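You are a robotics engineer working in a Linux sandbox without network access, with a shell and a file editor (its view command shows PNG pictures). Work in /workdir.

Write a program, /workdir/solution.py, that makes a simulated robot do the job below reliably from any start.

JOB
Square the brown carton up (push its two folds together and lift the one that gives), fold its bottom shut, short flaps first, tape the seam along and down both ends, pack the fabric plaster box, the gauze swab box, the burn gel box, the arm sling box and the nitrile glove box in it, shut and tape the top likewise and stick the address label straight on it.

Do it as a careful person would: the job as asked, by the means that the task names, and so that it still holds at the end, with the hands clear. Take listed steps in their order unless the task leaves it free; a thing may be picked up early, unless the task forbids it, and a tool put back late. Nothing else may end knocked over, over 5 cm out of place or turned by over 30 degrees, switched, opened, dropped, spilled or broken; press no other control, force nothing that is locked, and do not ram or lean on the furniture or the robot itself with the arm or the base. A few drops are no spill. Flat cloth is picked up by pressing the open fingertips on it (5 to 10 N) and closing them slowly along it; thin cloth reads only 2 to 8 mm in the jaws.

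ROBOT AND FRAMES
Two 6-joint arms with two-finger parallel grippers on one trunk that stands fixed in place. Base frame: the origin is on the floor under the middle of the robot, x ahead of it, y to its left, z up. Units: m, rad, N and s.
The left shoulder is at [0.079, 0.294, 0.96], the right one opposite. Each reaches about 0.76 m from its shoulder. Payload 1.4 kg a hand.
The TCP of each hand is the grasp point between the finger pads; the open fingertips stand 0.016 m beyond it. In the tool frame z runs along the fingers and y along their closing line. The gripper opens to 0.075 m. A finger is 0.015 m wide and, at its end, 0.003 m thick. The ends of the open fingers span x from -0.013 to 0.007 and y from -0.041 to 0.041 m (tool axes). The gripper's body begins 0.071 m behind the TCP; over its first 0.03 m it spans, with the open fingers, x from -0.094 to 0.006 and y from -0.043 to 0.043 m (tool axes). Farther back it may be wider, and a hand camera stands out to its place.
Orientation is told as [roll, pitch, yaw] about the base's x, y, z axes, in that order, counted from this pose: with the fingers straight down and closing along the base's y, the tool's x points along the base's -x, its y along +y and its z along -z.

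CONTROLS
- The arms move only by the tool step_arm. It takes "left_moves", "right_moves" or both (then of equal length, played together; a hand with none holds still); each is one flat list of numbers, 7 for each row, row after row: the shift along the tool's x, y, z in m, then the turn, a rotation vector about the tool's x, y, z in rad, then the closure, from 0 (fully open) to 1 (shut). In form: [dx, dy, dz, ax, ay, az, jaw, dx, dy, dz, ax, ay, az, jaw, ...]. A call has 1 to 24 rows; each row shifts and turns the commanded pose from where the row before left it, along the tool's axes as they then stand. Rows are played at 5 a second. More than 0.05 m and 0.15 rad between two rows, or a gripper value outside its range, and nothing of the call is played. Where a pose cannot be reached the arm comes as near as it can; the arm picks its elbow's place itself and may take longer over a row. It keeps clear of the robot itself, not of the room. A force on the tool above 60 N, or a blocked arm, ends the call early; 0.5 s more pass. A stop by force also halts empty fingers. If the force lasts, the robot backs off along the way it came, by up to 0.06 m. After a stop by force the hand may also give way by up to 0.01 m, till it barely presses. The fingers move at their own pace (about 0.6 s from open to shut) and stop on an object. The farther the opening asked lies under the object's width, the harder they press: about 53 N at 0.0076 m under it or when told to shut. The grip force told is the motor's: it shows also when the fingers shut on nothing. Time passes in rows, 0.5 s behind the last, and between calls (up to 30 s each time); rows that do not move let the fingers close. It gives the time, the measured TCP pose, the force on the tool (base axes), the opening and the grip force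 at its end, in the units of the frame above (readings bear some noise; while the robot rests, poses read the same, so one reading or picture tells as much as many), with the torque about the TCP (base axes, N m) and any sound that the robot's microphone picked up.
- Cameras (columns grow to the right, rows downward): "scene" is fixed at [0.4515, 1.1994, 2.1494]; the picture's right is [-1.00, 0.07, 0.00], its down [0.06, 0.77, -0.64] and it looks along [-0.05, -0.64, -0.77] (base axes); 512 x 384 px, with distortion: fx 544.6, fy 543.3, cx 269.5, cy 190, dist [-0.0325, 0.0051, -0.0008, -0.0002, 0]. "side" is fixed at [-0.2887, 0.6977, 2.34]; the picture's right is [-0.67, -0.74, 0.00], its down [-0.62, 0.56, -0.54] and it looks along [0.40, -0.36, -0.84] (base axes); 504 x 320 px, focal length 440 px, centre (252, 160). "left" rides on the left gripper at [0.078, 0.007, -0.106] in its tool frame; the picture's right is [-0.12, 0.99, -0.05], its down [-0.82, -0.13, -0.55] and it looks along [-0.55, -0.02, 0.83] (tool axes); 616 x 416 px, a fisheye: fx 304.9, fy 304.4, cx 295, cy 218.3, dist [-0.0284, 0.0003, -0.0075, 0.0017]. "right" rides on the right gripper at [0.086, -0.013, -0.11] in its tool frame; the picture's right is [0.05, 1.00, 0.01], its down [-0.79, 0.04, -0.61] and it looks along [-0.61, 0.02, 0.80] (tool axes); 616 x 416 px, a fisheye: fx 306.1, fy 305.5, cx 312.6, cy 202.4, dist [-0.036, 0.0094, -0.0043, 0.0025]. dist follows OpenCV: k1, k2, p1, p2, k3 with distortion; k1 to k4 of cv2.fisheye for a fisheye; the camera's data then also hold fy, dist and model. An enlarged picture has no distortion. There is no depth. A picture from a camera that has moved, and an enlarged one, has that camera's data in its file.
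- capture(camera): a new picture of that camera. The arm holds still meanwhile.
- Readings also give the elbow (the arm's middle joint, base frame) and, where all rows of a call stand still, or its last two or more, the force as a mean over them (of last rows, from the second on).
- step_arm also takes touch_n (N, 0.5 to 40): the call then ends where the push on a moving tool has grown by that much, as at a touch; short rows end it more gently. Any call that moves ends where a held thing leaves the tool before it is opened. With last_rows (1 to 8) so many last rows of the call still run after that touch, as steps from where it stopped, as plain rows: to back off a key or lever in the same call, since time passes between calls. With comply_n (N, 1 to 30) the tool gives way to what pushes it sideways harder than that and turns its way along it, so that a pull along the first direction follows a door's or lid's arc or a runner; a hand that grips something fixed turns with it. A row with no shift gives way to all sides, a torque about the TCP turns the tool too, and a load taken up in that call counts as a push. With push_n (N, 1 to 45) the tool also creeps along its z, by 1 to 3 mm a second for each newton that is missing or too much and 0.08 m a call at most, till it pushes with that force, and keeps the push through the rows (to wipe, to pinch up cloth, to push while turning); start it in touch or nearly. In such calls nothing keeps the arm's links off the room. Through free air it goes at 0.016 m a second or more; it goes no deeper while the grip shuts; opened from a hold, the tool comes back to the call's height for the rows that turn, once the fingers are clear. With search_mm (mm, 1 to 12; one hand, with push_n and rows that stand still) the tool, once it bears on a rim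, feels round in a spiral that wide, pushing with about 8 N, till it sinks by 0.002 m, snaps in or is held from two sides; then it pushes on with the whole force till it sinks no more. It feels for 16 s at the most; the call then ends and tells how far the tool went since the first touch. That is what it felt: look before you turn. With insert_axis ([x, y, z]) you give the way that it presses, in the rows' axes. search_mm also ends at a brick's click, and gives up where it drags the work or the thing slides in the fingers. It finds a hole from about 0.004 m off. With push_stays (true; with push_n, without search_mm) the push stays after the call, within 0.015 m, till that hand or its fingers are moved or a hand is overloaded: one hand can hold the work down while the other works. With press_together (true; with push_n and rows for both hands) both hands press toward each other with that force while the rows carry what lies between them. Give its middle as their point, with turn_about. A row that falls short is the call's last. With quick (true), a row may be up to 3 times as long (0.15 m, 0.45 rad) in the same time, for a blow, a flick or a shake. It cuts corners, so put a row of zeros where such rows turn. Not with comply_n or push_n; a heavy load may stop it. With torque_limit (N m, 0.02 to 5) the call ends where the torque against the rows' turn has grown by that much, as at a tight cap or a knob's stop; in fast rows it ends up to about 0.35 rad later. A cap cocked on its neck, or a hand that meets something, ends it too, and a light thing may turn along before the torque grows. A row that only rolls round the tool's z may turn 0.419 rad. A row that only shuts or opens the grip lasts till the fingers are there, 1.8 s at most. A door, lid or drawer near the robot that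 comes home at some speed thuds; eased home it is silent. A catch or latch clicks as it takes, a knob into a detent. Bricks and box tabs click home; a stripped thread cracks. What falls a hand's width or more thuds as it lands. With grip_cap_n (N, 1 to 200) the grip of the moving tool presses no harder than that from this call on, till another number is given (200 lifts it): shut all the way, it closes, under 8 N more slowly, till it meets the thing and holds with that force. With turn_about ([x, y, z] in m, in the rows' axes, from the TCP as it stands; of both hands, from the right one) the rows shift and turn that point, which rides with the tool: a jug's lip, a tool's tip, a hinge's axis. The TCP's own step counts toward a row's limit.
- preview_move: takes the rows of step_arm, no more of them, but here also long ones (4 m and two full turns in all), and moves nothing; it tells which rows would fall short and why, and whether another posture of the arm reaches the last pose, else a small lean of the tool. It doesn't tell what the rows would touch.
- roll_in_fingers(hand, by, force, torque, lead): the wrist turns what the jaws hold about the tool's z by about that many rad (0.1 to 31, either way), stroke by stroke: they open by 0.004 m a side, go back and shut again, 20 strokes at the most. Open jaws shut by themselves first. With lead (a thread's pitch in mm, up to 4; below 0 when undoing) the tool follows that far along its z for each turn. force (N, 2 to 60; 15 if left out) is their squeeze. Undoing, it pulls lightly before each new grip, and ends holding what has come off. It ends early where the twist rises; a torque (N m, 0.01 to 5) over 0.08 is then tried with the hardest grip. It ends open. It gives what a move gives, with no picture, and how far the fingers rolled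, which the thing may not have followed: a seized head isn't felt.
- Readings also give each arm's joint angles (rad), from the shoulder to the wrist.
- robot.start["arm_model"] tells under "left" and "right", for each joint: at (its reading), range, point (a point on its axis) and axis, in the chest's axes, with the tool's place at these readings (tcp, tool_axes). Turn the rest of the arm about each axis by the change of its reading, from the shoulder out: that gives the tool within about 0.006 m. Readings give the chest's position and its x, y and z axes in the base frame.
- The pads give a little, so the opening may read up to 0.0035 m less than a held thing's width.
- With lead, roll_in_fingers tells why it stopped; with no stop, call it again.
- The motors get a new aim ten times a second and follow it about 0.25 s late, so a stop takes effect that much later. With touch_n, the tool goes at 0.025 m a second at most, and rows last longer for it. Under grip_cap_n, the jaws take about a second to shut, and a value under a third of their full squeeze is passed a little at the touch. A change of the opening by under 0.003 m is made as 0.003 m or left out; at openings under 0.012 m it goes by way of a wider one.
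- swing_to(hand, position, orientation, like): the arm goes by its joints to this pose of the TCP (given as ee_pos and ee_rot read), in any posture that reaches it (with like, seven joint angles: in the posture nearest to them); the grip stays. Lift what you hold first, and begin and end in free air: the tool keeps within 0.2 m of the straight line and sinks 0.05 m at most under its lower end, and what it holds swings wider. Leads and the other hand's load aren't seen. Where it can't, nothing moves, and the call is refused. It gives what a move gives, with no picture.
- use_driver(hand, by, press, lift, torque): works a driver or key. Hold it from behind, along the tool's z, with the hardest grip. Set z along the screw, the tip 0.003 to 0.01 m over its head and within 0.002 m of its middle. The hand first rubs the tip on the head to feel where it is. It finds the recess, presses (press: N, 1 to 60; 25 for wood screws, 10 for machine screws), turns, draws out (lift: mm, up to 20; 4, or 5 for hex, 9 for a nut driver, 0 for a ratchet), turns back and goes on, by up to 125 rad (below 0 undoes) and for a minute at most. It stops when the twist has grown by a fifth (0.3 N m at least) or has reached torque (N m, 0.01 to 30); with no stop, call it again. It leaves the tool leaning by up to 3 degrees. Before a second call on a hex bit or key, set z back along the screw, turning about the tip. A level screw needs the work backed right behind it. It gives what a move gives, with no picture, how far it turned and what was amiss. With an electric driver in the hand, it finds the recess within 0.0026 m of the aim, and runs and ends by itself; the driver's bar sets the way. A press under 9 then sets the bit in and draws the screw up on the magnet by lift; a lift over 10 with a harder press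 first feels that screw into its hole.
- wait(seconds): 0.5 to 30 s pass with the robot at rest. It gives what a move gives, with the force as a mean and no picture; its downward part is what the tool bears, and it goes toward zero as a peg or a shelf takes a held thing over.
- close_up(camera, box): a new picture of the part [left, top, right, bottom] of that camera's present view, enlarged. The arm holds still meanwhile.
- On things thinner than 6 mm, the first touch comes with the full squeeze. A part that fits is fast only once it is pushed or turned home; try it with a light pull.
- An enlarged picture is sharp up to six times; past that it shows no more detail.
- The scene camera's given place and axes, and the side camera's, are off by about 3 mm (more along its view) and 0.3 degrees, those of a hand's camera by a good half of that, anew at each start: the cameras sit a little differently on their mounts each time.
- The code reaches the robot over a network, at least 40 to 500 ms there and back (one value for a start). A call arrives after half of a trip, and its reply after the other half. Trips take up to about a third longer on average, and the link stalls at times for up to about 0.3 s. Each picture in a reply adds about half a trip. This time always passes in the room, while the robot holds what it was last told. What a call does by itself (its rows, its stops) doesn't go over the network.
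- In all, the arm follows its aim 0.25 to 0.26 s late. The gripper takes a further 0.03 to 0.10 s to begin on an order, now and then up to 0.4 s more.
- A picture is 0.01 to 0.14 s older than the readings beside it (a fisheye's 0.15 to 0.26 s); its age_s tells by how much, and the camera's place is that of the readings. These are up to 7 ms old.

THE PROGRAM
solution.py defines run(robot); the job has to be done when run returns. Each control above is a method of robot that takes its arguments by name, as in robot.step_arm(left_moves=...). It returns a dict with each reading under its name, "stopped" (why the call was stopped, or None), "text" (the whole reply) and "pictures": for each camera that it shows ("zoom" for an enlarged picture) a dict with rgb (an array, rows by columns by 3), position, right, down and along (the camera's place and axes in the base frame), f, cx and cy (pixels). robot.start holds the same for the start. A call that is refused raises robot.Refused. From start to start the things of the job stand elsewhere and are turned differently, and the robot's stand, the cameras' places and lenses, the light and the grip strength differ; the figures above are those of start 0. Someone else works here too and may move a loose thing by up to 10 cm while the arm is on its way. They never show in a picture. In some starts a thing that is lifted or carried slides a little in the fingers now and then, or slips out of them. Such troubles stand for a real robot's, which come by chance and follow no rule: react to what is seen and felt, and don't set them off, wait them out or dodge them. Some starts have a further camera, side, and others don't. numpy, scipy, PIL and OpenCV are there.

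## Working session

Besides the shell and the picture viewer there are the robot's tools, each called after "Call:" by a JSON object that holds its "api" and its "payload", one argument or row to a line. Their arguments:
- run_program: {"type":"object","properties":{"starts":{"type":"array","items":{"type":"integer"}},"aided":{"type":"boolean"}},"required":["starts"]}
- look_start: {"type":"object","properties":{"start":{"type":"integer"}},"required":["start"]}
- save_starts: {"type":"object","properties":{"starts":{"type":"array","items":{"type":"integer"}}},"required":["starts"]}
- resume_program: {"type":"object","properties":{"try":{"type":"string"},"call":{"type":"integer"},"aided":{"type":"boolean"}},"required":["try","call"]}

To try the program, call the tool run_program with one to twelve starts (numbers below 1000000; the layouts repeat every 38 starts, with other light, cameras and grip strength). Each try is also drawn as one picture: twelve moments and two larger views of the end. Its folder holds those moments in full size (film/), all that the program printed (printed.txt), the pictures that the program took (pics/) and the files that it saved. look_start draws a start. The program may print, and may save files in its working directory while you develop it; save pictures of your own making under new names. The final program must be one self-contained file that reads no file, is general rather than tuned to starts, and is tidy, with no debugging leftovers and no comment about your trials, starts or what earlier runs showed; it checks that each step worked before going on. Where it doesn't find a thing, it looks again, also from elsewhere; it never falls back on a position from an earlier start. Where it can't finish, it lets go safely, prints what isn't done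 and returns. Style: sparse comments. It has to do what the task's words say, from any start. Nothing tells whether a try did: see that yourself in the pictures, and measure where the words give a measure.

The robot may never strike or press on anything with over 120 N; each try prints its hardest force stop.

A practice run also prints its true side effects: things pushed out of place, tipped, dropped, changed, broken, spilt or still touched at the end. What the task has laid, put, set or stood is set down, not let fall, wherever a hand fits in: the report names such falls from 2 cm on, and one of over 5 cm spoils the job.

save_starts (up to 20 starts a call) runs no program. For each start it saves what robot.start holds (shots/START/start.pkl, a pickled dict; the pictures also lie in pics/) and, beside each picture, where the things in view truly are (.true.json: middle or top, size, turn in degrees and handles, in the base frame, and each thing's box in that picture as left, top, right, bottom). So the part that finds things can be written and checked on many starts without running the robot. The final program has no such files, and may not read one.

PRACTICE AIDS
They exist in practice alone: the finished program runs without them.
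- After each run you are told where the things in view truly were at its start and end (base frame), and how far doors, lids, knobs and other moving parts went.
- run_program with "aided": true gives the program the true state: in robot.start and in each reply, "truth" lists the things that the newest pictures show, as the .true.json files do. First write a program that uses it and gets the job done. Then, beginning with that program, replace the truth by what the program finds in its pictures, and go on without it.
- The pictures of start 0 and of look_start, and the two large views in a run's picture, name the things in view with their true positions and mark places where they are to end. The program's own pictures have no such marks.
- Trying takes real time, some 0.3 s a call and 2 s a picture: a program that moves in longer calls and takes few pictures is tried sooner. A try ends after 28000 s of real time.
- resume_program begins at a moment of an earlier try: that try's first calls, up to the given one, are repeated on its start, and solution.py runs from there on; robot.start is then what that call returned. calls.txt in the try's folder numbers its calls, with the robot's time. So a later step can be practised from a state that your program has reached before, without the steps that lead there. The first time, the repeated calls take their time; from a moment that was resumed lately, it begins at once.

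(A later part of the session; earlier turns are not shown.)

```bash
cd /workdir && cat src/00_base.py src/10_space.py src/20_rig.py
```

```text
"""Erect a carton, tape its bottom, pack five boxes, tape its top and label it."""
from dataclasses import dataclass, field, replace
from itertools import product

import cv2
import numpy as np
from scipy import sparse
from scipy.ndimage import map_coordinates
from scipy.optimize import least_squares
from scipy.sparse.csgraph import connected_components, dijkstra
from scipy.spatial.distance import cdist
from scipy.spatial.transform import Rotation

X, Y, Z = np.eye(3)
DOWN = np.diag([-1.0, 1.0, -1.0])
rad = np.radians


class Failed(Exception):
    """A step could not be done."""


# ---------------------------------------------------------------- geometry

def vec(*values):
    return np.array(values, float)


def norm(v):
    return np.sqrt(np.einsum("...i,...i", v, v))


def unit(v):
    return np.asarray(v, float) / np.maximum(norm(v), 1e-12)[..., None]


def wrap(angle, period=2 * np.pi):
    return (angle + period / 2) % period - period / 2


def skew(v):
    return np.cross(np.eye(3), np.asarray(v, float)[..., None, :])


def turn(axis, angle):
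    k = skew(axis)
    angle = np.asarray(angle, float)[..., None, None]
    return np.eye(3) + np.sin(angle) * k + (1 - np.cos(angle)) * (k @ k)


def exp(rotvec):
    return Rotation.from_rotvec(rotvec).as_matrix()


def log(matrix):
    return Rotation.from_matrix(matrix).as_rotvec()


def aim(z, x):
    """Axes with the given z, and x as near the given one as can be."""
    z = unit(z)
    x = unit(x - z * np.dot(x, z))
    return np.column_stack([x, np.cross(z, x), z])


def pose(position=(0, 0, 0), axes=np.eye(3)):
    position, axes = np.asarray(position, float), np.asarray(axes)
    T = np.zeros(np.broadcast_shapes(position.shape[:-1], axes.shape[:-2]) + (4, 4))
    T[..., :3, :3], T[..., :3, 3], T[..., 3, 3] = axes, position, 1
    return T


def inv(T):
    return np.linalg.inv(T)


def at(T, points):
    return np.asarray(points, float) @ T[:3, :3].T + T[:3, 3]


def shifted(T, by):
    return pose(by) @ T


def turned(T, point, axis, angle):
    return pose(point, turn(axis, angle)) @ pose(-point) @ T


def yaw_of(v):
    return np.arctan2(v[1], v[0])


def apart(A, B):
    return norm(B[:3, 3] - A[:3, 3]), norm(log(A[:3, :3].T @ B[:3, :3]))


def between(A, B, share):
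    share = np.asarray(share, float)[..., None]
    return pose(A[:3, 3] + share * (B[:3, 3] - A[:3, 3]), A[:3, :3] @ exp(share * log(A[:3, :3].T @ B[:3, :3])))


# ---------------------------------------------------------------- cameras

class View:
    """A picture with its lens and its camera's pose."""

    def __init__(self, name, data):
        self.name, self.rgb = name, np.asarray(data["rgb"], np.uint8)
        self.f = vec(data["f"], data.get("fy", data["f"]))
        self.c = vec(data["cx"], data["cy"])
        self.model, self.dist = data.get("model"), data.get("dist")
        self.size = vec(*self.rgb.shape[1::-1])
        u, _, v = np.linalg.svd(np.column_stack([data["right"], data["down"], data["along"]]))
        self.told = self.T = pose(data["position"], u @ v)

    def _stretch(self, angle):
        return np.polyval(np.r_[self.dist[3::-1], 1], angle * angle)

    def pixels(self, points):
        v = (np.asarray(points, float) - self.T[:3, 3]) @ self.T[:3, :3]
        if self.model == "fisheye":
            angle = np.minimum(np.arctan2(norm(v[..., :2]), v[..., 2]), 1.5)
            xy = unit(v[..., :2]) * (angle * self._stretch(angle))[..., None]
        else:
            xy = v[..., :2] / np.maximum(v[..., 2:], 1e-3)
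            if self.model:
                k1, k2, p1, p2, k3 = self.dist
                r2 = np.minimum(norm(xy) ** 2, 2)[..., None]
                xy = xy * (1 + r2 * (k1 + r2 * (k2 + r2 * k3)) + 2 * xy @ vec(p2, p1)[:, None]) + r2 * vec(p2, p1)
        return xy * self.f + self.c

    def own_rays(self, pixels):
        xy = (np.asarray(pixels, float).reshape(-1, 2) - self.c) / self.f
        if self.model == "fisheye":
            angle = norm(xy)
            for _ in range(8):
                angle = norm(xy) / self._stretch(np.minimum(angle, 1.5))
            return np.column_stack([unit(xy) * np.sin(angle)[:, None], np.cos(angle)])
        if self.model:
            xy = cv2.undistortPoints(xy[:, None], np.eye(3), np.asarray(self.dist, float))[:, 0]
        return unit(np.column_stack([xy, np.ones(len(xy))]))

    def on_plane(self, pixels, point, normal=Z):
        rays = self.own_rays(pixels) @ self.T[:3, :3].T
        return self.T[:3, 3] + rays * ((point - self.T[:3, 3]) @ normal / (rays @ normal))[:, None]

    def shows(self, pixels, border=2):
        inside = np.all((pixels >= border) & (pixels <= self.size - 1 - border), axis=-1)
        if self.model == "fisheye":
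            inside &= norm((pixels - self.c) / self.f) < 0.98
        return inside


# ---------------------------------------------------------------- arm model

UPPER, FORE, FORE_BEND, WRIST = 0.264, 0.25224, 0.24017, 0.074
WRIST_TO_TCP = vec(0.044, 0, 0.1663)
LOW = vec(-2.58, -1.535, 0.035, -1.535, -1.535, -2.059)
HIGH = vec(2.58, 2.059, 3.054, 1.535, 1.535, 2.059)
USUAL = vec(0, 0.2, 1.7, 1.24, 0, 0)
STIFFNESS = vec(80, 80, 80, 10, 10, 10)
STICTION = vec(0.005, 0.016, 0.014, 0.010, 0.0075, 0.009)
FLEX = vec(0.001, 0.001, 0.001, 0.011, 0.015, 0.015)


class Arm:
    """Kinematics of one arm; all methods take stacks of poses or joint angles."""

    def __init__(self, base):
        self.base = base

    def links(self, q):
        """Frames at shoulder, elbow, first and second wrist joint, the roll joint and the TCP."""
        q = np.moveaxis(np.asarray(q, float), -1, 0)
        shoulder = pose(self.base, turn(Z, q[0])) @ pose((0.02, 0, 0), turn(Y, q[1]))
        elbow = shoulder @ pose((0, 0, UPPER), turn(Y, q[2]))
        pitch = elbow @ pose((-0.06, 0, 0.245), turn(Y, q[3]))
        swing = pitch @ pose((0, 0, WRIST), turn(X, q[4]))
        roll = swing @ pose(axes=turn(Z, q[5]))
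        return shoulder, elbow, pitch, swing, roll, roll @ pose(WRIST_TO_TCP)

    def tool(self, q):
        return self.links(q)[-1]

    def joints(self, T):
        """Joint angles for tool poses, and their least distance from a limit."""
        w = T[..., :3, 3] - T[..., :3, :3] @ WRIST_TO_TCP - self.base
        q1 = np.arctan2(w[..., 1], w[..., 0])
        M = turn(Z, -q1) @ T[..., :3, :3]
        pitch = wrap(np.arctan2(M[..., 0, 2], M[..., 2, 2]) - 2.4) + 2.4
        x = norm(w[..., :2]) - 0.02 - WRIST * np.sin(pitch)
        z = w[..., 2] - WRIST * np.cos(pitch)
        reach = np.hypot(x, z)
        bend = np.arccos(np.clip((reach ** 2 - UPPER ** 2 - FORE ** 2) / (2 * UPPER * FORE), -1, 1))
        q2 = np.arctan2(x, z) - np.arctan2(FORE * np.sin(bend), UPPER + FORE * np.cos(bend))
        q3 = bend + FORE_BEND
        q = np.stack([q1, q2, q3, pitch - q2 - q3, np.arcsin(np.clip(-M[..., 1, 2], -1, 1)),
                      np.arctan2(M[..., 1, 0], M[..., 1, 1])], axis=-1)
        return q, np.minimum(np.minimum(q - LOW, HIGH - q).min(axis=-1), (UPPER + FORE - reach) * 10)

    def torques(self, q, point, force):
        """Joint torques of a force at a point given in tool axes."""
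        *frames, tcp = self.links(q)
        axes = [Z] + [F[:3, k] for F, k in zip(frames, (1, 1, 1, 0, 2))]
        places = [self.base] + [F[:3, 3] for F in frames]
        return np.sum(np.cross(at(tcp, point) - places, force) * axes, axis=1)

    def own_weight(self, q):
        """Rough joint torques of the arm's own weight."""
        _, elbow, pitch, _, _, tcp = self.links(q)
        masses = ((1.2, elbow[:3, 3], 2), (1.37, pitch[:3, 3], 3), (0.5, at(pitch, (-0.05, 0, 0.11)), 4),
                  (0.55, at(tcp, (-0.044, 0, -0.09)), 6))
        return sum(self.torques(q, at(inv(tcp), place), -9.81 * mass * Z) * (np.arange(6) < joints)
                   for mass, place, joints in masses)


# ---------------------------------------------------------------- clearance

@dataclass
class Block:
    """A box-shaped obstacle; a contact that is meant is allowed for by slack."""
    T: np.ndarray
    size: np.ndarray
    slack: float = 0.0

    def distance(self, points):
        d = np.abs((points - self.T[:3, 3]) @ self.T[:3, :3]) - np.asarray(self.size) / 2
        return norm(np.maximum(d, 0)) + np.minimum(d.max(axis=-1), 0) + self.slack

    @property
    def corners(self):
        return at(self.T, np.array(list(product((-0.5, 0.5), repeat=3))) * self.size)


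@dataclass
class Cluster:
    """An obstacle made of balls, each as x, y, z and radius."""
    balls: np.ndarray

    def distance(self, points):
        return (cdist(points.reshape(-1, 3), self.balls[:, :3]) - self.balls[:, 3]).min(axis=1).reshape(points.shape[:-1])


def string(start, end, radius, count):
    return np.linspace(vec(*start, radius), vec(*end, radius), count)


def placed(T, balls):
    centres = balls[:, :3] @ T[..., :3, :3].mT + T[..., None, :3, 3]
    return np.concatenate([centres, np.broadcast_to(balls[:, 3:], centres.shape[:-1] + (1,))], axis=-1)


# z, thickness and the x of the back edge
SECTIONS = ((0.0145, 0.003, -0.008), (0.009, 0.004, -0.014), (0.003, 0.005, -0.019), (-0.004, 0.007, -0.025),
            (-0.012, 0.011, -0.032), (-0.022, 0.015, -0.039), (-0.033, 0.019, -0.05), (-0.046, 0.023, -0.072),
            (-0.06, 0.026, -0.098))
FINGER = np.vstack([string((back + t / 2, t / 2, z), (0.007 - t / 2, t / 2, z), t / 2, 4) for z, t, back in SECTIONS])
PALM = np.vstack([string((-0.088, y, -0.083), (-0.005, y, -0.083), 0.015, 5) for y in (-0.033, 0, 0.033)]
                 + [string((-0.044, 0, -0.11), (-0.044, 0, -0.18), 0.036, 3),
                    string((0.005, 0, -0.128), (0.065, 0, -0.122), 0.012, 4), [(0.087, 0, -0.118, 0.026)]])
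LIMBS = (string((0, 0, 0.09), (0, 0, UPPER), 0.048, 4), string((-0.055, 0, 0.05), (-0.06, 0, 0.245), 0.042, 5),
         np.vstack([string((-0.04, 0, WRIST), (-0.075, 0, WRIST), 0.036, 2), [(-0.055, 0, 0.03, 0.036)]]))


def tool_balls(gap):
    finger = FINGER + (0, gap / 2, 0, 0)
    return np.vstack([finger, finger * (1, -1, 1, 1), PALM])


def clearance(balls, obstacles, enough=0.05):
    """Least distance between each set of balls and the obstacles."""
    least = np.full(len(balls), enough)
    leaders = np.arange(balls.shape[1]) // 6 * 6
    reach = np.maximum.reduceat(norm(balls[..., :3] - balls[:, leaders, :3]) + balls[..., 3], leaders[::6], axis=1)
    for obstacle in obstacles:
        near = obstacle.distance(balls[:, ::6, :3]) - reach < least[:, None]
        if near.any():
            sets, which = np.nonzero(near[:, leaders // 6])
            np.minimum.at(least, sets, obstacle.distance(balls[sets, which, :3]) - balls[sets, which, 3])
    return least


def eased(blocks, slack):
    return [replace(block, slack=slack) for block in blocks]


# ---------------------------------------------------------------- moving

OPEN_WIDTH = 0.075
MOST_ROWS = 24
TIP = vec(0.005, 0, 0.016)


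@dataclass
class Aim:
    """A true tool pose, the opening, and the force that a point of the tool is to exert there."""
    T: np.ndarray
    gap: float = None
    push: np.ndarray = field(default_factory=lambda: np.zeros(3))
    point: np.ndarray = field(default_factory=lambda: TIP)


class Hand(Arm):
    """An arm with its calibration, its last order and its last readings."""

    def __init__(self, name, start):
        model = start["arm_model"][name]
        super().__init__(vec(*model["point"][0][:2], model["point"][1][2]) + start["chest position"])
        self.name, self.side = name, 1 if name == "left" else -1
        self.offset, self.shift, self.flex, self.stiction = np.zeros(6), np.zeros(3), FLEX, STICTION
        self.heading, self.trim = np.zeros(6), np.zeros(6)
        self.load, self.held = (0.0, np.zeros(3)), np.zeros((0, 4))
        self.read(start)
        self.order = self.told
        self.goal = Aim(self.T, OPEN_WIDTH)
        self.lens = View(name, start["pictures"][name])
        self.mount = inv(self.told) @ self.lens.told

    def read(self, reply):
        angles = Rotation.from_euler("xyz", reply[self.name + "_ee_rot"])
        self.told = pose(reply[self.name + "_ee_pos"] + self.shift, angles.as_matrix() @ DOWN)
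        self.q = self.joints(self.told)[0]
        self.gap = reply[self.name + "_gripper_width"]

    @property
    def strain(self):
        """Joint torques from outside, as the joints' lag behind their order shows them."""
        return (self.q - self.joints(self.order)[0] + self.heading * self.stiction) * STIFFNESS

    @property
    def true_q(self):
        return self.q + self.offset + self.flex * (self.own_weight(self.q) + self.strain)

    @property
    def T(self):
        return self.tool(self.true_q)

    def balls(self, q, gap=None):
        shoulder, elbow, pitch, _, _, tcp = self.links(q)
        tool = np.vstack([tool_balls(self.gap if gap is None else gap), self.held])
        return np.concatenate([placed(T, part) for T, part in zip((tcp, shoulder, elbow, pitch), (tool, *LIMBS))], axis=-2)

    def obstacle(self, T=None, gap=None):
        balls = self.balls(self.true_q if T is None else self.joints(T)[0], gap)
        return Cluster(balls[(balls[:, 3] > 0.009) | (np.arange(len(balls)) % 3 == 0)])

    def weight(self, q):
        return self.torques(q, self.load[1], -9.81 * self.load[0] * Z)

    def weigh(self, centre):
        """The mass that hangs at a point of the tool."""
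        per_kilo = self.torques(self.q, centre, -9.81 * Z) / (STICTION * STIFFNESS)
        return per_kilo @ (self.strain / (STICTION * STIFFNESS)) / (per_kilo @ per_kilo)

    def levers(self, point):
        return np.column_stack([self.torques(self.q, point, axis) for axis in (X, Y, Z)])

    def felt(self, point=TIP):
        """The force on a point of the tool, without the load's weight."""
        trust = 1 / (STICTION * STIFFNESS)
        return np.linalg.lstsq(self.levers(point) * trust[:, None], (self.strain - self.weight(self.q)) * trust)[0]

    @property
    def miss(self):
        return at(self.goal.T, self.goal.point) - at(self.T, self.goal.point)

    def lacking(self):
        """The force that would take the tool's point to its goal."""
        levers = self.levers(self.goal.point)
        return np.linalg.solve(levers.T / STIFFNESS @ levers + np.eye(3) / 1500, self.miss)

    def orders(self, aims):
        """Poses to command so that the soft, sticky joints reach the aims."""
        out, last = [], self.joints(self.goal.T)[0]
        for goal in aims:
            q = self.joints(goal.T)[0]
            self.heading = np.clip(self.heading + (q - last) / 0.003, -1, 1)
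            outside = self.weight(q) - self.torques(q, goal.point, goal.push)
            motor = q - self.offset - self.flex * (self.own_weight(q) + outside)
            motor += self.heading * self.stiction + self.trim - outside / STIFFNESS
            out.append(self.tool(np.clip(motor, LOW + 0.004, HIGH - 0.004)))
            last = q
        return out

    def row(self, order, gap):
        step = inv(self.order) @ order
        self.order = order
        return [*step[:3, 3], *log(step[:3, :3]), np.clip(1 - gap / OPEN_WIDTH, 0, 1)]


def rows_of(start, aims, counts):
    """Aims for single rows: so many for each leg of the way."""
    out = []
    for goal, count in zip(aims, counts):
        goal = replace(goal, gap=start.gap if goal.gap is None else goal.gap)
        for share in np.arange(1, count + 1) / count:
            out.append(replace(goal, T=between(start.T, goal.T, share),
                               push=start.push + share * (goal.push - start.push)))
        start = goal
    return out


class Rig:
    """The robot, moved in true coordinates."""

    def __init__(self, robot):
        self.robot, self.heard = robot, ""
        self.left, self.right = self.hands = [Hand(name, robot.start) for name in ("left", "right")]
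        self.fixed = {name: View(name, data) for name, data in robot.start["pictures"].items()
                      if name in ("scene", "side")}

    def other(self, hand):
        return self.right if hand is self.left else self.left

    def call(self, name, **arguments):
        reply = getattr(self.robot, name)(**arguments)
        for hand in self.hands:
            if hand.name + "_ee_pos" in reply:
                hand.read(reply)
        self.heard += " " + str(reply.get("heard", ""))
        return reply

    def hears(self, sound):
        """Whether the sound came since this was last asked."""
        heard, self.heard = self.heard, ""
        return sound in heard

    def move(self, ways, speed=0.15, spin=0.55, rest=0, **options):
        """Move hands along their lists of aims, leg by leg together. Returns why it stopped, or None."""
        ways = {hand: [a if isinstance(a, Aim) else Aim(a) for a in way] for hand, way in ways.items()}
        legs = max(map(len, ways.values()))
        counts = np.ones(legs + rest, int)
        for hand, way in ways.items():
            way += way[-1:] * (len(counts) - len(way))
            for k, (a, b) in enumerate(zip([hand.goal] + way, way)):
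                far, angle = apart(a.T, b.T)
                counts[k] = max(counts[k], np.ceil(5 * max(far / speed, angle / spin, norm(b.push - a.push) / 8) - 1e-6))
        rows = {hand: rows_of(hand.goal, way, counts) for hand, way in ways.items()}
        orders = {hand: hand.orders(rows[hand]) for hand in ways}
        steps = []
        for k in range(counts.sum()):
            spans = {hand: (orders[hand][k - 1] if k else hand.order, orders[hand][k]) for hand in ways}
            parts = int(max(np.max(vec(*apart(*span)) / (0.049, 0.148)) for span in spans.values())) + 1
            steps += [{hand: (between(*spans[hand], (i + 1) / parts), rows[hand][k]) for hand in ways}
                      for i in range(parts)]
        for first in range(0, len(steps), MOST_ROWS):
            batch = steps[first:first + MOST_ROWS]
            before = {hand: (hand.order, hand.goal) for hand in ways}
            moves = {hand.name + "_moves": [float(x) for step in batch
                                            for x in hand.row(step[hand][0], step[hand][1].gap)] for hand in ways}
            stopped = self.call("step_arm", **moves, **options)["stopped"]
            for hand in ways:
                hand.goal = batch[-1][hand][1]
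            if stopped:
                self._stopped_in([before] + batch)
                return stopped
        return None

    def _stopped_in(self, steps):
        step = min(steps, key=lambda s: sum(np.dot(apart(hand.told, s[hand][0]), (1, 0.1)) for hand in s))
        for hand in step:
            hand.order, hand.heading = hand.told, np.zeros(6)
            hand.goal = Aim(hand.T, step[hand][1].gap)

    def go(self, hand, *aims, **how):
        return self.move({hand: aims}, **how)

    def lead(self, ways, most=6.0, sliding=False, speed=0.05):
        """Move against a resistance, leg by leg, making up the force that lacks; when sliding, only across the push."""
        extra = {hand: np.zeros(3) for hand in ways}
        for aims in zip(*ways.values()):
            for hand, goal in zip(ways, aims):
                extra[hand] -= sliding * unit(goal.push) * (extra[hand] @ unit(goal.push))
                extra[hand] *= most / max(norm(extra[hand]), most)
            if self.move({hand: [replace(goal, push=goal.push + extra[hand])] for hand, goal in zip(ways, aims)}, speed):
                raise Failed("an arm was blocked")
            for hand in ways:
                extra[hand] += 0.8 * hand.lacking()

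    def grip(self, hand, gap, force=200):
        self.go(hand, replace(hand.goal, gap=gap), rest=3 if force == 200 else 7, grip_cap_n=force)
        return hand.gap

    def settle(self, hand, within=0.0015, point=TIP):
        """Take out what is left of the error, in free air."""
        for _ in range(3):
            if norm(at(hand.T, point) - at(hand.goal.T, point)) < within:
                break
            miss = hand.joints(hand.goal.T)[0] - hand.true_q
            short = miss * hand.heading > 0
            hand.trim += np.clip(miss, -0.05, 0.05) * (short | (np.abs(miss) > hand.stiction))
            hand.heading = np.where(~short & (np.abs(miss) > 0.003), 0.6 * np.sign(miss), hand.heading)
            self.go(hand, hand.goal, rest=1)

    def swing(self, hand, T):
        """Go by the joints; this also makes the commanded pose known again."""
        hand.trim = np.zeros(6)
        goal = Aim(T, hand.goal.gap)
        order = hand.orders([goal])[0]
        angles = Rotation.from_matrix(order[:3, :3] @ DOWN).as_euler("xyz")
        try:
            reply = self.call("swing_to", hand=hand.name, position=(order[:3, 3] - hand.shift).tolist(),
                              orientation=angles.tolist())
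        except self.robot.Refused:
            return False
        if reply["stopped"]:
            self._stopped_in([{hand: (order, goal)}])
            return False
        hand.order, hand.goal = order, goal
        return True

    def camera(self, name):
        """The named camera's lens at its present, true pose."""
        if name in self.fixed:
            return self.fixed[name]
        hand = getattr(self, name)
        hand.lens.T = hand.T @ hand.mount
        return hand.lens

    def look(self, name, points=None):
        """A whole picture, or an enlarged one of the part that holds the points (None if out of view)."""
        camera = self.camera(name)
        if points is None:
            view = View(name, self.call("capture", camera=name)["pictures"][name])
        else:
            pixels = camera.pixels(points)
            low, high = np.maximum(pixels.min(axis=0) - 3, 0), np.minimum(pixels.max(axis=0) + 3, camera.size)
            if np.any(high - low < 12):
                return None
            try:
                reply = self.call("close_up", camera=name, box=[int(x) for x in (*low, *high)])
            except self.robot.Refused:
                return None
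            view = View(name, reply["pictures"]["zoom"])
        view.T = camera.T
        return view
```

```bash
cd /workdir && cat src/30_calib.py src/40_plan.py src/45_things.py src/55_square.py src/60_carton.py
```

```text
# ---------------------------------------------------------------- calibration

def features(view):
    sift = cv2.SIFT_create(1500, contrastThreshold=0.02, enable_precise_upscale=True)
    keys, looks = sift.detectAndCompute(cv2.cvtColor(view.rgb, cv2.COLOR_RGB2GRAY), None)
    if len(keys) < 2:
        return np.tile(Z, (2, 1)), np.zeros((2, 128), np.float32)
    return view.own_rays([key.pt for key in keys]), np.sqrt(looks / looks.sum(axis=1, keepdims=True))


def matches(one, two, A, B):
    """Indices of the features that two pictures share, taken from poses A and B."""
    likeness = one[1] @ two[1].T
    a, b = np.arange(len(likeness)), likeness.argmax(axis=1)
    best, mutual = likeness[a, b], likeness.argmax(axis=0)[b] == a
    likeness[a, b] = 0
    good = mutual & (1 - best < 0.6 * (1 - likeness.max(axis=1)))
    ra, rb = one[0][a], two[0][b]
    baseline = B[:3, 3] - A[:3, 3]
    if norm(baseline) < 1e-4:
        good &= norm(ra - rb) < 0.002
        return a[good], b[good]
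    good &= np.abs(np.cross(ra @ A[:3, :3].T, rb @ B[:3, :3].T) @ unit(baseline)) < 0.2
    good &= (ra[:, 2] > 0.3) & (rb[:, 2] > 0.3) & (norm(ra - rb) > 0.01)
    a, b, ra, rb = a[good], b[good], ra[good], rb[good]
    if len(a) >= 12:
        _, fits = cv2.findEssentialMat(ra[:, :2] / ra[:, 2:], rb[:, :2] / rb[:, 2:], np.eye(3), cv2.RANSAC, 0.99, 0.003)
        if fits is not None and fits.sum() >= 10:
            return a[fits.ravel() > 0], b[fits.ravel() > 0]
    return a[:0], b[:0]


def tracks(views):
    """Sightings of points seen thrice or more: the view's number, the point's number and the ray."""
    found = [features(view) for view in views]
    first = np.cumsum([0] + [len(rays) for rays, _ in found])
    links = np.hstack([np.array(matches(found[i], found[j], views[i].T, views[j].T)) + first[[i, j], None]
                       for i in range(len(views)) for j in range(i)])
    graph = sparse.coo_matrix((np.ones(links.shape[1]), links), (first[-1],) * 2)
    label = connected_components(graph, directed=False)[1]
    keep = np.bincount(label)[label] >= 3
    if keep.sum() < 200:
        raise Failed("the cameras show too little to calibrate the arms")
    seen_in = np.repeat(np.arange(len(views)), np.diff(first))
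    return seen_in[keep], np.unique(label[keep], return_inverse=True)[1], np.vstack([f[0] for f in found])[keep]


def summed(index, values, shape):
    total = np.zeros(shape + values.shape[1:])
    np.add.at(total, index, values)
    return total


def adjust(views, poses_of, spread):
    """Bundle adjustment of the parameters behind the views' poses. Returns them and the well seen points."""
    view, point, rays = tracks(views)
    focal = vec(*[v.f[0] for v in views])[view]
    x, N, K, eye = np.zeros(len(spread)), point.max() + 1, len(views), np.eye(3)
    T = poses_of(x)[view]
    d = np.einsum("nij,nj->ni", T[:, :3, :3], rays)
    across = eye - d[:, :, None] * d[:, None]
    P = np.linalg.solve(summed(point, across + 1e-3 * eye, (N,)),
                        summed(point, across @ T[:, :3, 3:] + 1e-3 * (T[:, :3, 3:] + 0.4 * d[..., None]), (N,)))[..., 0]
    for step in range(24):
        T = poses_of(x)
        moved = (poses_of(x + 1e-6 * np.eye(len(x))) - T) / 1e-6
        turns = (moved[..., :3, :3] @ T[:, :3, :3].mT)[..., [2, 0, 1], [1, 2, 0]]
        D = np.concatenate([moved[..., :3, 3], turns], axis=2).reshape(len(x), -1).T
        d = np.einsum("nij,nj->ni", T[view, :3, :3], rays)
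        far, v = norm(P[point] - T[view, :3, 3]), unit(P[point] - T[view, :3, 3])
        miss = (v - d) * focal[:, None]
        scale = max(0.7, 20 * 0.75 ** step)
        w = ((far > 0.08) / (scale ** 2 + norm(miss) ** 2))[:, None, None]
        by_point = (eye - v[:, :, None] * v[:, None]) * (focal / far)[:, None, None]
        by_view = np.concatenate([-by_point, skew(v) * focal[:, None, None]], axis=2)
        V = inv(summed(point, w * by_point @ by_point, (N,)) + 10 * eye)
        W = summed((point, view), w * by_view.mT @ by_point, (N, K)).reshape(N, K * 6, 3)
        U = sparse.block_diag(list(summed(view, w * by_view.mT @ by_view, (K,)))).toarray()
        point_slope = summed(point, w * by_point @ miss[..., None], (N,))
        slope = summed(view, w * by_view.mT @ miss[..., None], (K,)).ravel() - (W @ V @ point_slope).sum(axis=0)[:, 0]
        curve = U - np.tensordot(W @ V, W, ([0, 2], [0, 2]))
        dx = -np.linalg.solve(D.T @ curve @ D + np.diag(spread ** -2), D.T @ slope + x / spread ** 2)
        x += dx
        P -= (V @ (point_slope + W.mT @ (D @ dx)[:, None]))[..., 0]
    return x, P[np.bincount(point, norm(miss) < 1.2) >= 4]


def calibrate(rig, views):
    """Find the arms' offsets and flex and the cameras' true places from pictures of the room."""
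    fixed = list(rig.fixed)
    per_hand = np.r_[0.015, 0.015, 0.015, 0.06, 0.06, 0.06, FLEX * 0.6, [0.002] * 3, [0.003] * 3, [0.005] * 6]
    per_view = vec(0.001, 0.001, 0.001, 0.002, 0.003, 0.004)
    spread = np.r_[per_hand, per_hand, np.tile([0.004] * 3 + [0.005] * 3, len(fixed)), np.tile(per_view, len(views))]
    on_hand = [[k for k, view in enumerate(views) if view.name == hand.name] for hand in rig.hands]
    angles = [np.array([views[k].q for k in own]) for own in on_hand]
    weights = [np.array([hand.own_weight(q) for q in own]) for hand, own in zip(rig.hands, angles)]

    def nudged(T, by):
        return T @ pose(by[..., :3], turn(unit(by[..., 3:]), norm(by[..., 3:])))

    def base_shift(hand, offset, flex, error):
        # the readings are nearly right at the fingertips of an arm in its usual posture
        truly = USUAL + offset + (FLEX + flex) * hand.own_weight(USUAL)
        return error[..., :3] + (hand.tool(USUAL) - hand.tool(truly))[..., :3, 3]

    def poses_of(x):
        T = np.zeros(x.shape[:-1] + (len(views), 4, 4))
        x = x.reshape(x.shape[:-1] + (-1, 6))
        for k, name in enumerate(fixed):
            T[..., [view.name == name for view in views], :, :] = nudged(rig.fixed[name].told, x[..., [8 + k], :])
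        for k, hand in enumerate(rig.hands):
            offset, flex, mount, error = (x[..., [4 * k + i], :] for i in range(4))
            q = angles[k] + offset + (FLEX + flex) * weights[k] + x[..., 8 + len(fixed):, :][..., on_hand[k], :]
            tools = shifted(hand.tool(q), base_shift(hand, offset, flex, error))
            T[..., on_hand[k], :, :] = tools @ nudged(hand.mount, mount)
        return T

    best, points = adjust(views, poses_of, spread)
    for view, T in zip(views, poses_of(best)):
        view.T = T
    best = best.reshape(-1, 6)
    for k, name in enumerate(fixed):
        rig.fixed[name].T = nudged(rig.fixed[name].told, best[8 + k])
    for k, hand in enumerate(rig.hands):
        hand.offset, flex, mount, error = best[4 * k:4 * k + 4]
        hand.flex, hand.mount = FLEX + flex, nudged(hand.mount, mount)
        hand.shift = base_shift(hand, hand.offset, flex, error)
        hand.base = hand.base + hand.shift
        hand.told, hand.order = shifted(hand.told, hand.shift), shifted(hand.order, hand.shift)
        hand.goal = Aim(hand.T, hand.goal.gap)
    return points


# x, y (towards the hand's own side), z, roll, pitch, yaw of the left hand; the right one mirrors them
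OUTLOOKS = ((0.36, 0.45, 0.96, 0.0, 0.05, 0.1), (0.38, 0.36, 0.93, -0.15, -0.1, -1.3),
            (0.30, 0.22, 0.99, -0.5, -0.1, 0.2), (0.44, 0.22, 0.98, 0.3, -0.5, -0.7),
            (0.42, 0.10, 0.93, -0.4, -0.1, 0.8), (0.38, 0.02, 0.98, -0.2, -0.2, -0.1),
            (0.36, -0.12, 0.95, -0.6, -0.3, 0.2), (0.33, 0.05, 0.92, 0.4, -0.2, -1.5),
            (0.28, 0.15, 0.93, 0.1, 0.1, -0.3))


def parked(rig, hand):
    """A pose beside the work that leaves the scene camera the best view."""
    eye = rig.fixed["scene"].told[:3, 3]
    sight = unit(np.array(list(product(np.linspace(0.28, 0.62, 5), np.linspace(-0.5, 0.5, 11), (0.8,)))) - eye)
    poses = np.array([pose((0.06, 0.3 * hand.side, 0), turn(Z, bearing * hand.side)) @ pose((out, 0, 1.0), turn(Y, -0.25) @ DOWN)
                      for bearing, out in product((1.0, 1.4, 0.6, 1.8), (0.24, 0.16))])
    balls = hand.balls(hand.joints(poses)[0])
    hidden = norm(np.cross(balls[:, :, None, :3] - eye, sight)) < balls[..., 3:]
    return poses[np.argmin(hidden.any(axis=1).sum(axis=1) + 0.5 * np.arange(len(poses)))]


def survey(rig):
    """Look at the bench from many sides and calibrate. Returns the views and the points found in them."""
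    for hand in rig.hands:
        rig.swing(hand, parked(rig, hand))
    views = []
    for name in rig.fixed:
        views.append(rig.look(name))
        for y in (-0.3, 0, 0.3):
            views.append(rig.look(name, vec(0.52, y, 0.8) + np.array(list(product((-0.25, 0.25), (-0.2, 0.2), (0,))))))
    for hand in rig.hands:
        lags = []
        for x, y, z, roll, pitch, yaw in OUTLOOKS:
            axes = Rotation.from_euler("xyz", (roll * hand.side, pitch, yaw * hand.side)).as_matrix() @ DOWN
            T = pose((x, y * hand.side, z), axes)
            if rig.swing(hand, hand.tool(hand.joints(T)[0] + 0.03 * vec(1, 1, -1, 1, 1, 1) * (-1) ** len(lags))):
                rig.go(hand, T, speed=0.03, rest=2)
                views.append(rig.look(hand.name))
                views[-1].q = hand.q
                lags.append((hand.joints(hand.order)[0] - hand.q) * hand.heading)
        if len(lags) < 4:
            raise Failed("the %s arm cannot look around" % hand.name)
        hand.stiction = np.clip(np.mean(lags, axis=0), 0.4 * STICTION, 2 * STICTION)
        rig.swing(hand, parked(rig, hand))
    views = [view for view in views if view]
    return views, calibrate(rig, views)


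# ---------------------------------------------------------------- planning

TRUNK = [Block(pose((-0.07, 0, 0.86)), (0.42, 0.9, 0.09)), Block(pose((-0.07, 0, 0.45)), (0.36, 0.36, 0.8))]


def all_axes(steepest=1.75, step=0.22):
    """Tool axes spread evenly over the directions from straight down to a little above level."""
    out = []
    for tilt in np.arange(0, steepest, step):
        for bearing in np.linspace(0, 2 * np.pi, max(1, round(2 * np.pi * np.sin(tilt) / step)), endpoint=False):
            lean = turn(turn(Z, bearing) @ Y, -tilt) @ DOWN
            out += list(lean @ turn(Z, np.arange(20) * np.pi / 10))
    return np.array(out)


ANY_AXES = all_axes()


def facing(direction, within):
    return ANY_AXES[ANY_AXES[:, :, 2] @ unit(direction) > np.cos(within)]


def touching(place, axes, point=TIP):
    """Tool poses that bring a point of the tool to a place."""
    return pose(place, axes) @ pose(-np.asarray(point))


def pinches(places, closing, step=0.12):
    """Tool poses at the places that close along a direction."""
    axes = aim(closing, vec(0.31, 0.47, 0.83))[:, [1, 2, 0]] @ turn(Y, np.arange(0, 2 * np.pi, step))
    axes = np.vstack([axes, axes @ turn(Z, np.pi)])
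    return pose(np.reshape(places, (-1, 1, 3)), axes).reshape(-1, 4, 4)


def unease(hand, T, obstacles, gap, room=0.015):
    """Cost of tool poses for being near joint limits or obstacles; over 100 where they cannot be taken."""
    q, margin = hand.joints(T)
    cost = np.where(margin > 0.05, 0.03 / np.maximum(margin, 0.05) ** 1.5 + 0.05 * norm(q[..., 4:]) ** 2, 1e4)
    usable = cost < 100
    if obstacles and usable.any():
        clear = clearance(hand.balls(q[usable], gap), obstacles, room)
        cost[usable] += 4 * (1 - clear / room) ** 2 + 100 * (clear < 0)
    return cost


def best_way(hand, stations, gap, liking=0.0, room=0.015, steady=3.0):
    """One pose from each station's (poses, obstacles), turning little between them. Returns the poses and their cost."""
    total, trail, last = None, [], None
    for T, obstacles in stations:
        if not len(T):
            return [], np.inf
        cost = unease(hand, T, obstacles, gap, room) + liking
        keep = np.argsort(cost)[:400]
        T, cost = T[keep], cost[keep]
        if last is None:
            total, back = cost, None
        else:
            turning = cdist(T[:, :3, :3].reshape(-1, 9), last[:, :3, :3].reshape(-1, 9)) / np.sqrt(2)
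            through = total + steady * turning * (1 + 3 * turning)
            total, back = cost + through.min(axis=1), through.argmin(axis=1)
        trail.append((T, back))
        last = T
    k, way = total.argmin(), []
    for T, back in trail[::-1]:
        way.append(T[k])
        k = None if back is None else back[k]
    return way[::-1], total.min()


def route(hand, start, end, obstacles, gap, room=0.025):
    """Joint angles along a free way from start to end, or None."""
    weights = vec(0.45, 0.4, 0.35, 0.25, 0.2, 0.1)
    at_ends = np.minimum(clearance(hand.balls(np.array([start, end]), gap), obstacles) - 0.002, room)

    def free(q):
        needed = np.minimum((at_ends + 0.15 * cdist(q * weights, [start * weights, end * weights])).min(axis=1), room)
        return clearance(hand.balls(q, gap), obstacles) >= needed

    def line(a, b):
        return np.linspace(a, b, int(norm((b - a) * weights) / 0.012) + 2)

    if free(line(start, end)).all():
        return line(start, end)
    random = np.random.default_rng(0)
    backed = [hand.joints(shifted(T, up * Z) @ pose((0, 0, -back))) for T in hand.tool([start, end])
              for up, back in product((0, 0.03, 0.07, 0.14), (0, 0.03, 0.07, 0.12))]
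    for count, spread in ((150, 0.3), (500, 0.55)):
        nodes = start + random.uniform(-0.15, 1.15, (count, 1)).clip(0, 1) * (end - start)
        nodes += random.normal(0, spread, (count, 6)) * random.uniform(0.2, 1, (count, 1))
        nodes = np.vstack([nodes.clip(LOW + 0.1, HIGH - 0.1)] + [q.clip(LOW + 0.05, HIGH - 0.05) for q, _ in backed])
        nodes = np.vstack([start, end, nodes[free(nodes) & (norm(hand.joints(hand.tool(nodes))[0] - nodes) < 1e-3)]])
        length = cdist(nodes * weights, nodes * weights) + 0.01
        checked = set()
        for _ in range(2 * count):
            far, before = dijkstra(length, indices=1, return_predecessors=True)
            if np.isinf(far[0]):
                break
            path = [0]
            while path[-1] != 1:
                path.append(before[path[-1]])
            for a, b in zip(path, path[1:]):
                if (a, b) not in checked and not free(line(nodes[a], nodes[b])).all():
                    length[a, b] = length[b, a] = 0
                    break
                checked.add((a, b))
            else:
                return np.vstack([line(nodes[a], nodes[b]) for a, b in zip(path, path[1:])])
    return None


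def travel(rig, hand, T, obstacles, gap=None, speed=0.22):
    """Take a hand through free air to a pose."""
    if gap is not None and abs(gap - hand.goal.gap) > 0.002:
        rig.grip(hand, gap)
    obstacles = [*obstacles, *TRUNK, rig.other(hand).obstacle()]
    start = np.clip(hand.joints(hand.goal.T)[0], LOW, HIGH)
    way = route(hand, start, hand.joints(T)[0], obstacles, None)
    if way is None:
        raise Failed("the %s arm finds no free way" % hand.name)
    hand.trim = np.zeros(6)
    if rig.go(hand, *hand.tool(way[:0:-3][::-1]), speed=speed, spin=0.7):
        raise Failed("the %s arm met something on its way" % hand.name)


def way_out(hand, T, obstacles, gap=None, way=None, room=0.028):
    """Poses that lead from this one into free air, about backwards or about in a given direction."""
    leans = np.array([(0, 0, 1)] + [(r * np.cos(a), r * np.sin(a), 1) for r in (0.35, 0.9) for a in np.arange(8) * np.pi / 4])
    steps = 0.012 * leans @ aim(-T[:3, 2] if way is None else way, vec(0.31, 0.47, 0.83)).T
    poses, clear = [T], [-1.0]
    while clear[-1] < room and len(poses) < 20:
        wanted = shifted(poses[-1], steps)
        q = hand.joints(wanted)[0].clip(LOW + 0.04, HIGH - 0.04)
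        free = clearance(hand.balls(q, gap), obstacles, room)
        k = np.argmax(free - 0.004 * norm(leans[:, :2]) - 3 * norm((hand.tool(q) - wanted)[:, :3, 3]))
        poses.append(hand.tool(q[k]))
        clear.append(free[k])
    return poses[:np.argmax(clear) + 1]


def reach(rig, hand, T, obstacles, gap=None, way=None):
    """Travel to where the way out of a pose ends, and ease in along it."""
    poses = way_out(hand, T, [*obstacles, *TRUNK], gap, way)
    travel(rig, hand, poses[-1], obstacles, gap)
    rig.go(hand, *poses[-2::-1], speed=0.07)
    rig.settle(hand, 0.002)


def withdraw(rig, hand, obstacles, way=None):
    hand.trim = np.zeros(6)
    rig.go(hand, *way_out(hand, hand.goal.T, [*obstacles, *TRUNK], None, way)[1:], speed=0.085)


def make_way(rig, hand, obstacles):
    if norm((hand.goal.T - hand.park)[:3, 3]) > 0.01:
        travel(rig, hand, hand.park, obstacles)


# ---------------------------------------------------------------- the things

CARD = 0.003
LENGTH, WIDTH, FLAP = 0.22, 0.15, 0.076
HALF, HALF_WIDTH = 0.1135, 0.0785
LONG_PIVOT, SHORT_PIVOT = 0.0505, 0.047
WALLS = ("front", "right", "back", "left")
BOTTOM, TOP = -1, 1


@dataclass
class Carton:
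    """x runs from the left wall to the right one, y to the front wall, z to the top; shear is 90 degrees when square."""
    T: np.ndarray
    shear: float = np.pi / 2
    folds: dict = field(default_factory=dict)

    def wall(self, name):
        """A frame in the wall's middle with y outward and z to the top, and the wall's length."""
        slant = WIDTH * vec(np.cos(self.shear), -np.sin(self.shear), 0)
        corners = vec(-LENGTH / 2, WIDTH / 2, 0) + np.array([0 * X, LENGTH * X, LENGTH * X + slant, slant, 0 * X])
        a, b = corners[WALLS.index(name):][:2]
        return self.T @ pose((a + b) / 2, aim(Z, b - a)) @ pose((0, 0.002, 0)), norm(b - a)

    def flap(self, name, end, fold=None):
        """A frame in the middle of the flap's crease with y out of its outer face and z to its free edge."""
        T, length = self.wall(name)
        fold = self.folds.get((name, end), 0) if fold is None else fold
        pivot = LONG_PIVOT if length > 0.2 else SHORT_PIVOT
        return T @ pose((0, 0, end * pivot), np.diag([end, 1, end]) @ turn(X, fold)), length - 0.006

    def folds_at(self):
        """The middles of the two edges along which the carton was laid flat."""
        return at(self.T, [(-LENGTH / 2, WIDTH / 2, 0),
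                           (LENGTH / 2 + WIDTH * np.cos(self.shear), WIDTH * (0.5 - np.sin(self.shear)), 0)])

    def folded(self, end, **folds):
        return replace(self, folds={**self.folds, **{(name, end): fold for name, fold in folds.items()}})

    def panels(self):
        out = {}
        for name in WALLS:
            T, length = self.wall(name)
            out[name] = Block(T, vec(length, CARD, 2 * (LONG_PIVOT if length > 0.2 else SHORT_PIVOT)))
            for end in (BOTTOM, TOP):
                T, length = self.flap(name, end)
                out[name, end] = Block(T @ pose((0, 0, FLAP / 2)), vec(length, CARD, FLAP))
        return out

    def blocks(self, *touched, slack=0.012):
        return [replace(block, slack=slack * (key in touched)) for key, block in self.panels().items()]


# the tape gun lying on its side: x to its nose, z up from the middle of the roll
HANDLE, ROLL, ROLLER = vec(-0.09, -0.017, 0), vec(0.029, 0.008, 0), vec(0.1415, -0.049, 0)
ROLLER_RADIUS = 0.012


def gun_blocks(T):
    return [Block(T @ pose(HANDLE), vec(0.127, 0.023, 0.032)), Block(T @ pose((0.116, -0.038, 0)), vec(0.076, 0.05, 0.058)),
            *(Block(T @ pose(ROLL, turn(Z, k * np.pi / 4)), vec(0.104, 0.043, 0.058)) for k in range(4))]


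# ---------------------------------------------------------------- squaring the carton

CREASE = 0.35
TIP_THICKNESS = 0.0032


def corner_first(push, side):
    """Tool axes that lead with the front corner of one fingertip."""
    x, y, z = (ANY_AXES.mT @ push).T * vec(1, side, 1)[:, None]
    return ANY_AXES[(x > 0.15) & (y > 0.15) & (z - 0.14 * y > 0.1)]


def fold_way(hand, stages, room, shear_tilt=0.0):
    """Poses that keep a fingertip's corner in a fold. At first the other finger rests on the table and sets its height."""
    k, side = (1 - hand.side) // 2, -hand.side
    height = stages[0].folds_at()[k, 2] - stages[0].folds_at()[0, 2] + 0.0035
    gap = max(height / 0.45 - 2 * TIP_THICKNESS, 0)
    stations = []
    for stage in stages:
        fold, opposite = stage.folds_at()[[k, 1 - k]]
        axes = corner_first(unit((opposite - fold) * (1, 1, k)), side)
        if stage is stages[0]:
            rise = side * axes[:, 2, 1]
            axes = axes[(rise > 0.3 + 0.2 * (1 - k)) & (rise < 0.6) & (axes[:, 2, 0] < -0.05)]
        near = [Block(pose(fold), (0.03,) * 3)]
        stations.append((touching(fold, axes, (0.007, side * (gap / 2 + TIP_THICKNESS), 0.016)),
                         eased(room[:1] + stage.blocks(), 0.004) + room[1:] + TRUNK))
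    way, cost = best_way(hand, stations, gap, room=0.008)
    gap = max(height / (side * way[0][2, 1]) - 2 * TIP_THICKNESS, 0) * k
    return [T[:3, :3] for T in way], gap, cost


def square(rig, bench, force=14.0, slide=0.075):
    flat, room = bench.carton, bench.room()
    along = flat.T[:3, 0]
    stages = [replace(flat, T=shifted(flat.T, along * slide * (1 - max(np.cos(shear), 0))), shear=shear)
              for shear in rad([2, 32, 60, 85, 108])]
    axes, corners = {}, {}
    for k, hand in enumerate(rig.hands):
        axes[hand], gap, cost = fold_way(hand, stages, room)
        rig.grip(hand, gap)
        corners[hand] = vec(0.007, -hand.side * (hand.gap / 2 + TIP_THICKNESS), 0.016)
        beside = touching(flat.folds_at()[k] - 0.008 * hand.side * along + 0.008 * Z, axes[hand][0], corners[hand])
        reach(rig, hand, beside, room + flat.blocks(), way=Z)

    def aims(n, force, off=0.0, down=0.0, lift=0.0):
        folds = stages[n].folds_at()
        across = unit(folds[1] - folds[0])
        return {hand: [Aim(touching(fold - off * hand.side * along + lift * Z, axes[hand][n], corners[hand]), None,
                           force * hand.side * across - down * Z, corners[hand])] for hand, fold in zip(rig.hands, folds)}

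    def span():
        return norm(np.subtract(*[at(hand.T, corners[hand]) for hand in rig.hands]))

    rig.corners = corners
    rig.move(aims(0, 0, 0.008, 4), speed=0.03)
    rig.move(aims(0, 6, 0, 3), speed=0.02)
    rig.move(aims(0, force), speed=0.02)
    for n in range(1, 5):
        lever = LENGTH * WIDTH * np.sin(stages[n].shear) / norm(np.subtract(*stages[n].folds_at()))
        rig.move(aims(n, force if n == 1 else CREASE / lever, lift=0.003), speed=0.06)
    left, right = rig.hands
    last = stages[-1]
    hinge, axis = at(last.T, (LENGTH / 2, WIDTH / 2, 0)), -last.T[:3, 2]
    fold = at(right.goal.T, corners[right])

    def bent(shear, down):
        place = hinge + turn(axis, rad(shear) - last.shear) @ (fold - hinge)
        return Aim(touching(place, axes[right][-1], corners[right]), None, -down * (Z + 0.2 * along), corners[right])

    rig.go(right, bent(115, 5), speed=0.04)
    rig.go(left, left.goal.T)
    withdraw(rig, left, room + replace(last, shear=rad(135)).blocks(), way=0.3 * Z - along)
    rig.go(right, bent(125, 4), bent(136, 5), speed=0.04, rest=12)
    rig.go(right, bent(120, 1.5), bent(105, 1), bent(90, 0), speed=0.04)
    withdraw(rig, right, room + replace(last, shear=rad(85)).blocks(), way=Z + along)


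# ---------------------------------------------------------------- turning the carton

CLASP = 6.0
LEVEL_AXES = np.array([turn(Z, bearing) @ turn(Y, np.pi / 2 + dip) @ turn(Z, roll) for bearing, dip, roll
                       in product(np.arange(-2.4, 2.41, 0.12), (0, 0.09, 0.18), np.arange(24) * np.pi / 12)])


def lowest(carton):
    return min(block.corners[:, 2].min() for block in carton.blocks())


def resting(carton, T, height):
    carton = replace(carton, T=T)
    return replace(carton, T=shifted(T, (height - lowest(carton)) * Z))


def end_wall(carton, hand):
    return max(("left", "right"), key=lambda name: carton.wall(name)[0][1, 1] * hand.side)


def clasp_way(hand, stages, spot, room):
    """Aims that press shut fingertips on an end wall from stage to stage. They hold only while the hand is about level."""
    name, stations, pushes = end_wall(stages[0], hand), [], []
    for stage in stages:
        wall = stage.panels()[name]
        pushes.append(-wall.T[:3, 1])
        axes = LEVEL_AXES[LEVEL_AXES[:, :, 2] @ pushes[-1] > 0.4]
        corners = np.where(axes.mT @ pushes[-1] > 0, (0.007, 0.003, 0.016), (-0.008, -0.003, 0.016))
        T = touching(at(wall.T, CARD / 2 * Y) + stage.T[:3, :3] @ spot, axes, corners)
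        T = T[hand.joints(T)[1] > 0.05]
        T = T[clearance(placed(T, tool_balls(0)), [wall]) > -0.0005]
        stations.append((T, room + TRUNK + stage.blocks(*WALLS)))
    way, cost = best_way(hand, stations, 0)
    return [Aim(T, 0, CLASP * push) for T, push in zip(way, pushes)], cost


def carry(rig, bench, stages, spot):
    """Take the carton through its stages between both hands; it can swing about the line between them."""
    room = bench.room()
    ways = {hand: feasible(*clasp_way(hand, stages, spot, room), "clasp the carton") for hand in rig.hands}
    for hand, way in ways.items():
        reach(rig, hand, shifted(way[0].T, -0.015 * unit(way[0].push)), room + stages[0].blocks(), 0, way=Z - way[0].push)
    rig.move({hand: [way[0].T, way[0]] for hand, way in ways.items()}, 0.04)
    for k in range(1, len(stages)):
        rig.move({hand: way[k:k + 1] for hand, way in ways.items()}, 0.06, 0.35)
    rig.move({hand: [way[-1].T, shifted(way[-1].T, -0.015 * unit(way[-1].push))] for hand, way in ways.items()}, 0.04)
    for hand, way in ways.items():
        withdraw(rig, hand, room + stages[-1].blocks(), way=Z - way[-1].push)
    bench.find_carton(stages[-1])


def tip_over(rig, bench, start):
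    """Draw the carton to a starting pose and roll it from there on to its far side."""
    carton, mouth = bench.carton, Mouth(start)
    edge = mouth.place(0, HALF_WIDTH, -2 * LONG_PIVOT - FLAP)
    stages = [resting(carton, between(carton.T, start.T, min(angle / 0.6, 1)) @ inv(start.T) @ turned(start.T, edge, mouth.along, angle), bench.table)
              for angle in rad([0, 12, 24, 36, 48, 60, 75, 90])]
    carry(rig, bench, stages, -0.055 * mouth.out @ start.T[:3, :3])


def carton_balls(carton):
    """Balls along the carton's outermost edges."""
    edges = [carton.flap(name, end) for name, end in product(WALLS, (BOTTOM, TOP))]
    return np.vstack([placed(T, string((-length / 2, 0, z), (length / 2, 0, z), 0.004, 7))
                      for T, length in edges for z in (0, FLAP)])


def rolling_way(hand, lying, standing, room):
    """Tool poses that stand a lying carton up: pinch the upper flap, lift, and roll half a turn about the slanting fingers."""
    end = BOTTOM if standing.T[2, 2] < 0 else TOP
    name = max(WALLS, key=lambda wall: lying.wall(wall)[0][2, 1])
    best = (None, None, np.inf)
    for slant, flip in product(np.arange(-0.45, 0.46, 0.15), (0, np.pi)):
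        hold = pose((0, 0, FLAP - 0.028), turn(Y, slant) @ DOWN @ turn(Z, flip))
        held = placed(inv(lying.flap(name, end, -0.2)[0] @ hold), carton_balls(lying.folded(end, **{name: -0.2})))
        ends, total = [], slant ** 2
        for carton, bends in ((lying, vec(0.25, 0.4, 0.55, 0.7, 0.85)), (standing, vec(0.25, 0.35, 0.45, 0.55, 0.65))):
            T = carton.flap(name, end, -bends)[0] @ hold
            cost = unease(hand, T, room + TRUNK, 0.05) + 4 * bends ** 2
            ends.append(T[cost.argmin()])
            total += cost.min()
        if total > min(best[2], 100):
            continue
        axes = hand.tool(np.linspace(*hand.joints(np.array(ends))[0], 13))[:, :3, :3]
        places = np.linspace(ends[0][:3, 3], ends[1][:3, 3], 13)
        for back, clear in product((0, 0.04, 0.08), (0.04, 0.08, 0.11)):
            way = pose(places - back * unit(ends[0][:3, 2] * (1, 1, 0)), axes)
            way[:, 2, 3] += np.maximum(lowest(lying) + clear - placed(way, held)[..., 2].min(axis=1), 0)
            free = clearance(placed(way, held), room + TRUNK, 0.04).min()
            cost = total + unease(hand, way, room + TRUNK, 0).max() + 10 * (back + clear) + 10 * (1 - free / 0.04) ** 2
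            if cost + 100 * (free < 0.01) < best[2]:
                best = ([ends[0], *way, ends[1]], at(lying.flap(name, end)[0], hold[:3, 3]), cost + 100 * (free < 0.01))
    return best


def stand_up(rig, bench, hand, standing):
    lying, room = bench.carton, bench.room()
    way, flap, _ = rolling_way(hand, lying, standing, room)
    before = pose(flap, way[0][:3, :3])
    reach(rig, hand, before, room + lying.blocks(), 0.06)
    rig.go(hand, Aim(between(before, way[0], 0.5), 0.03), Aim(way[0], 0.014), speed=0.03)
    print(rig.grip(hand, 0, 30))
    for k in (1, 4, 7, 10):
        rig.go(hand, *way[k:k + 3 + (k == 10)], speed=0.1, spin=0.5)
    rig.go(hand, Aim(way[-1], None, -1.5 * Z), speed=0.04)
    rig.go(hand, way[-1])
    rig.grip(hand, 0.05)
    withdraw(rig, hand, room + standing.blocks())
```

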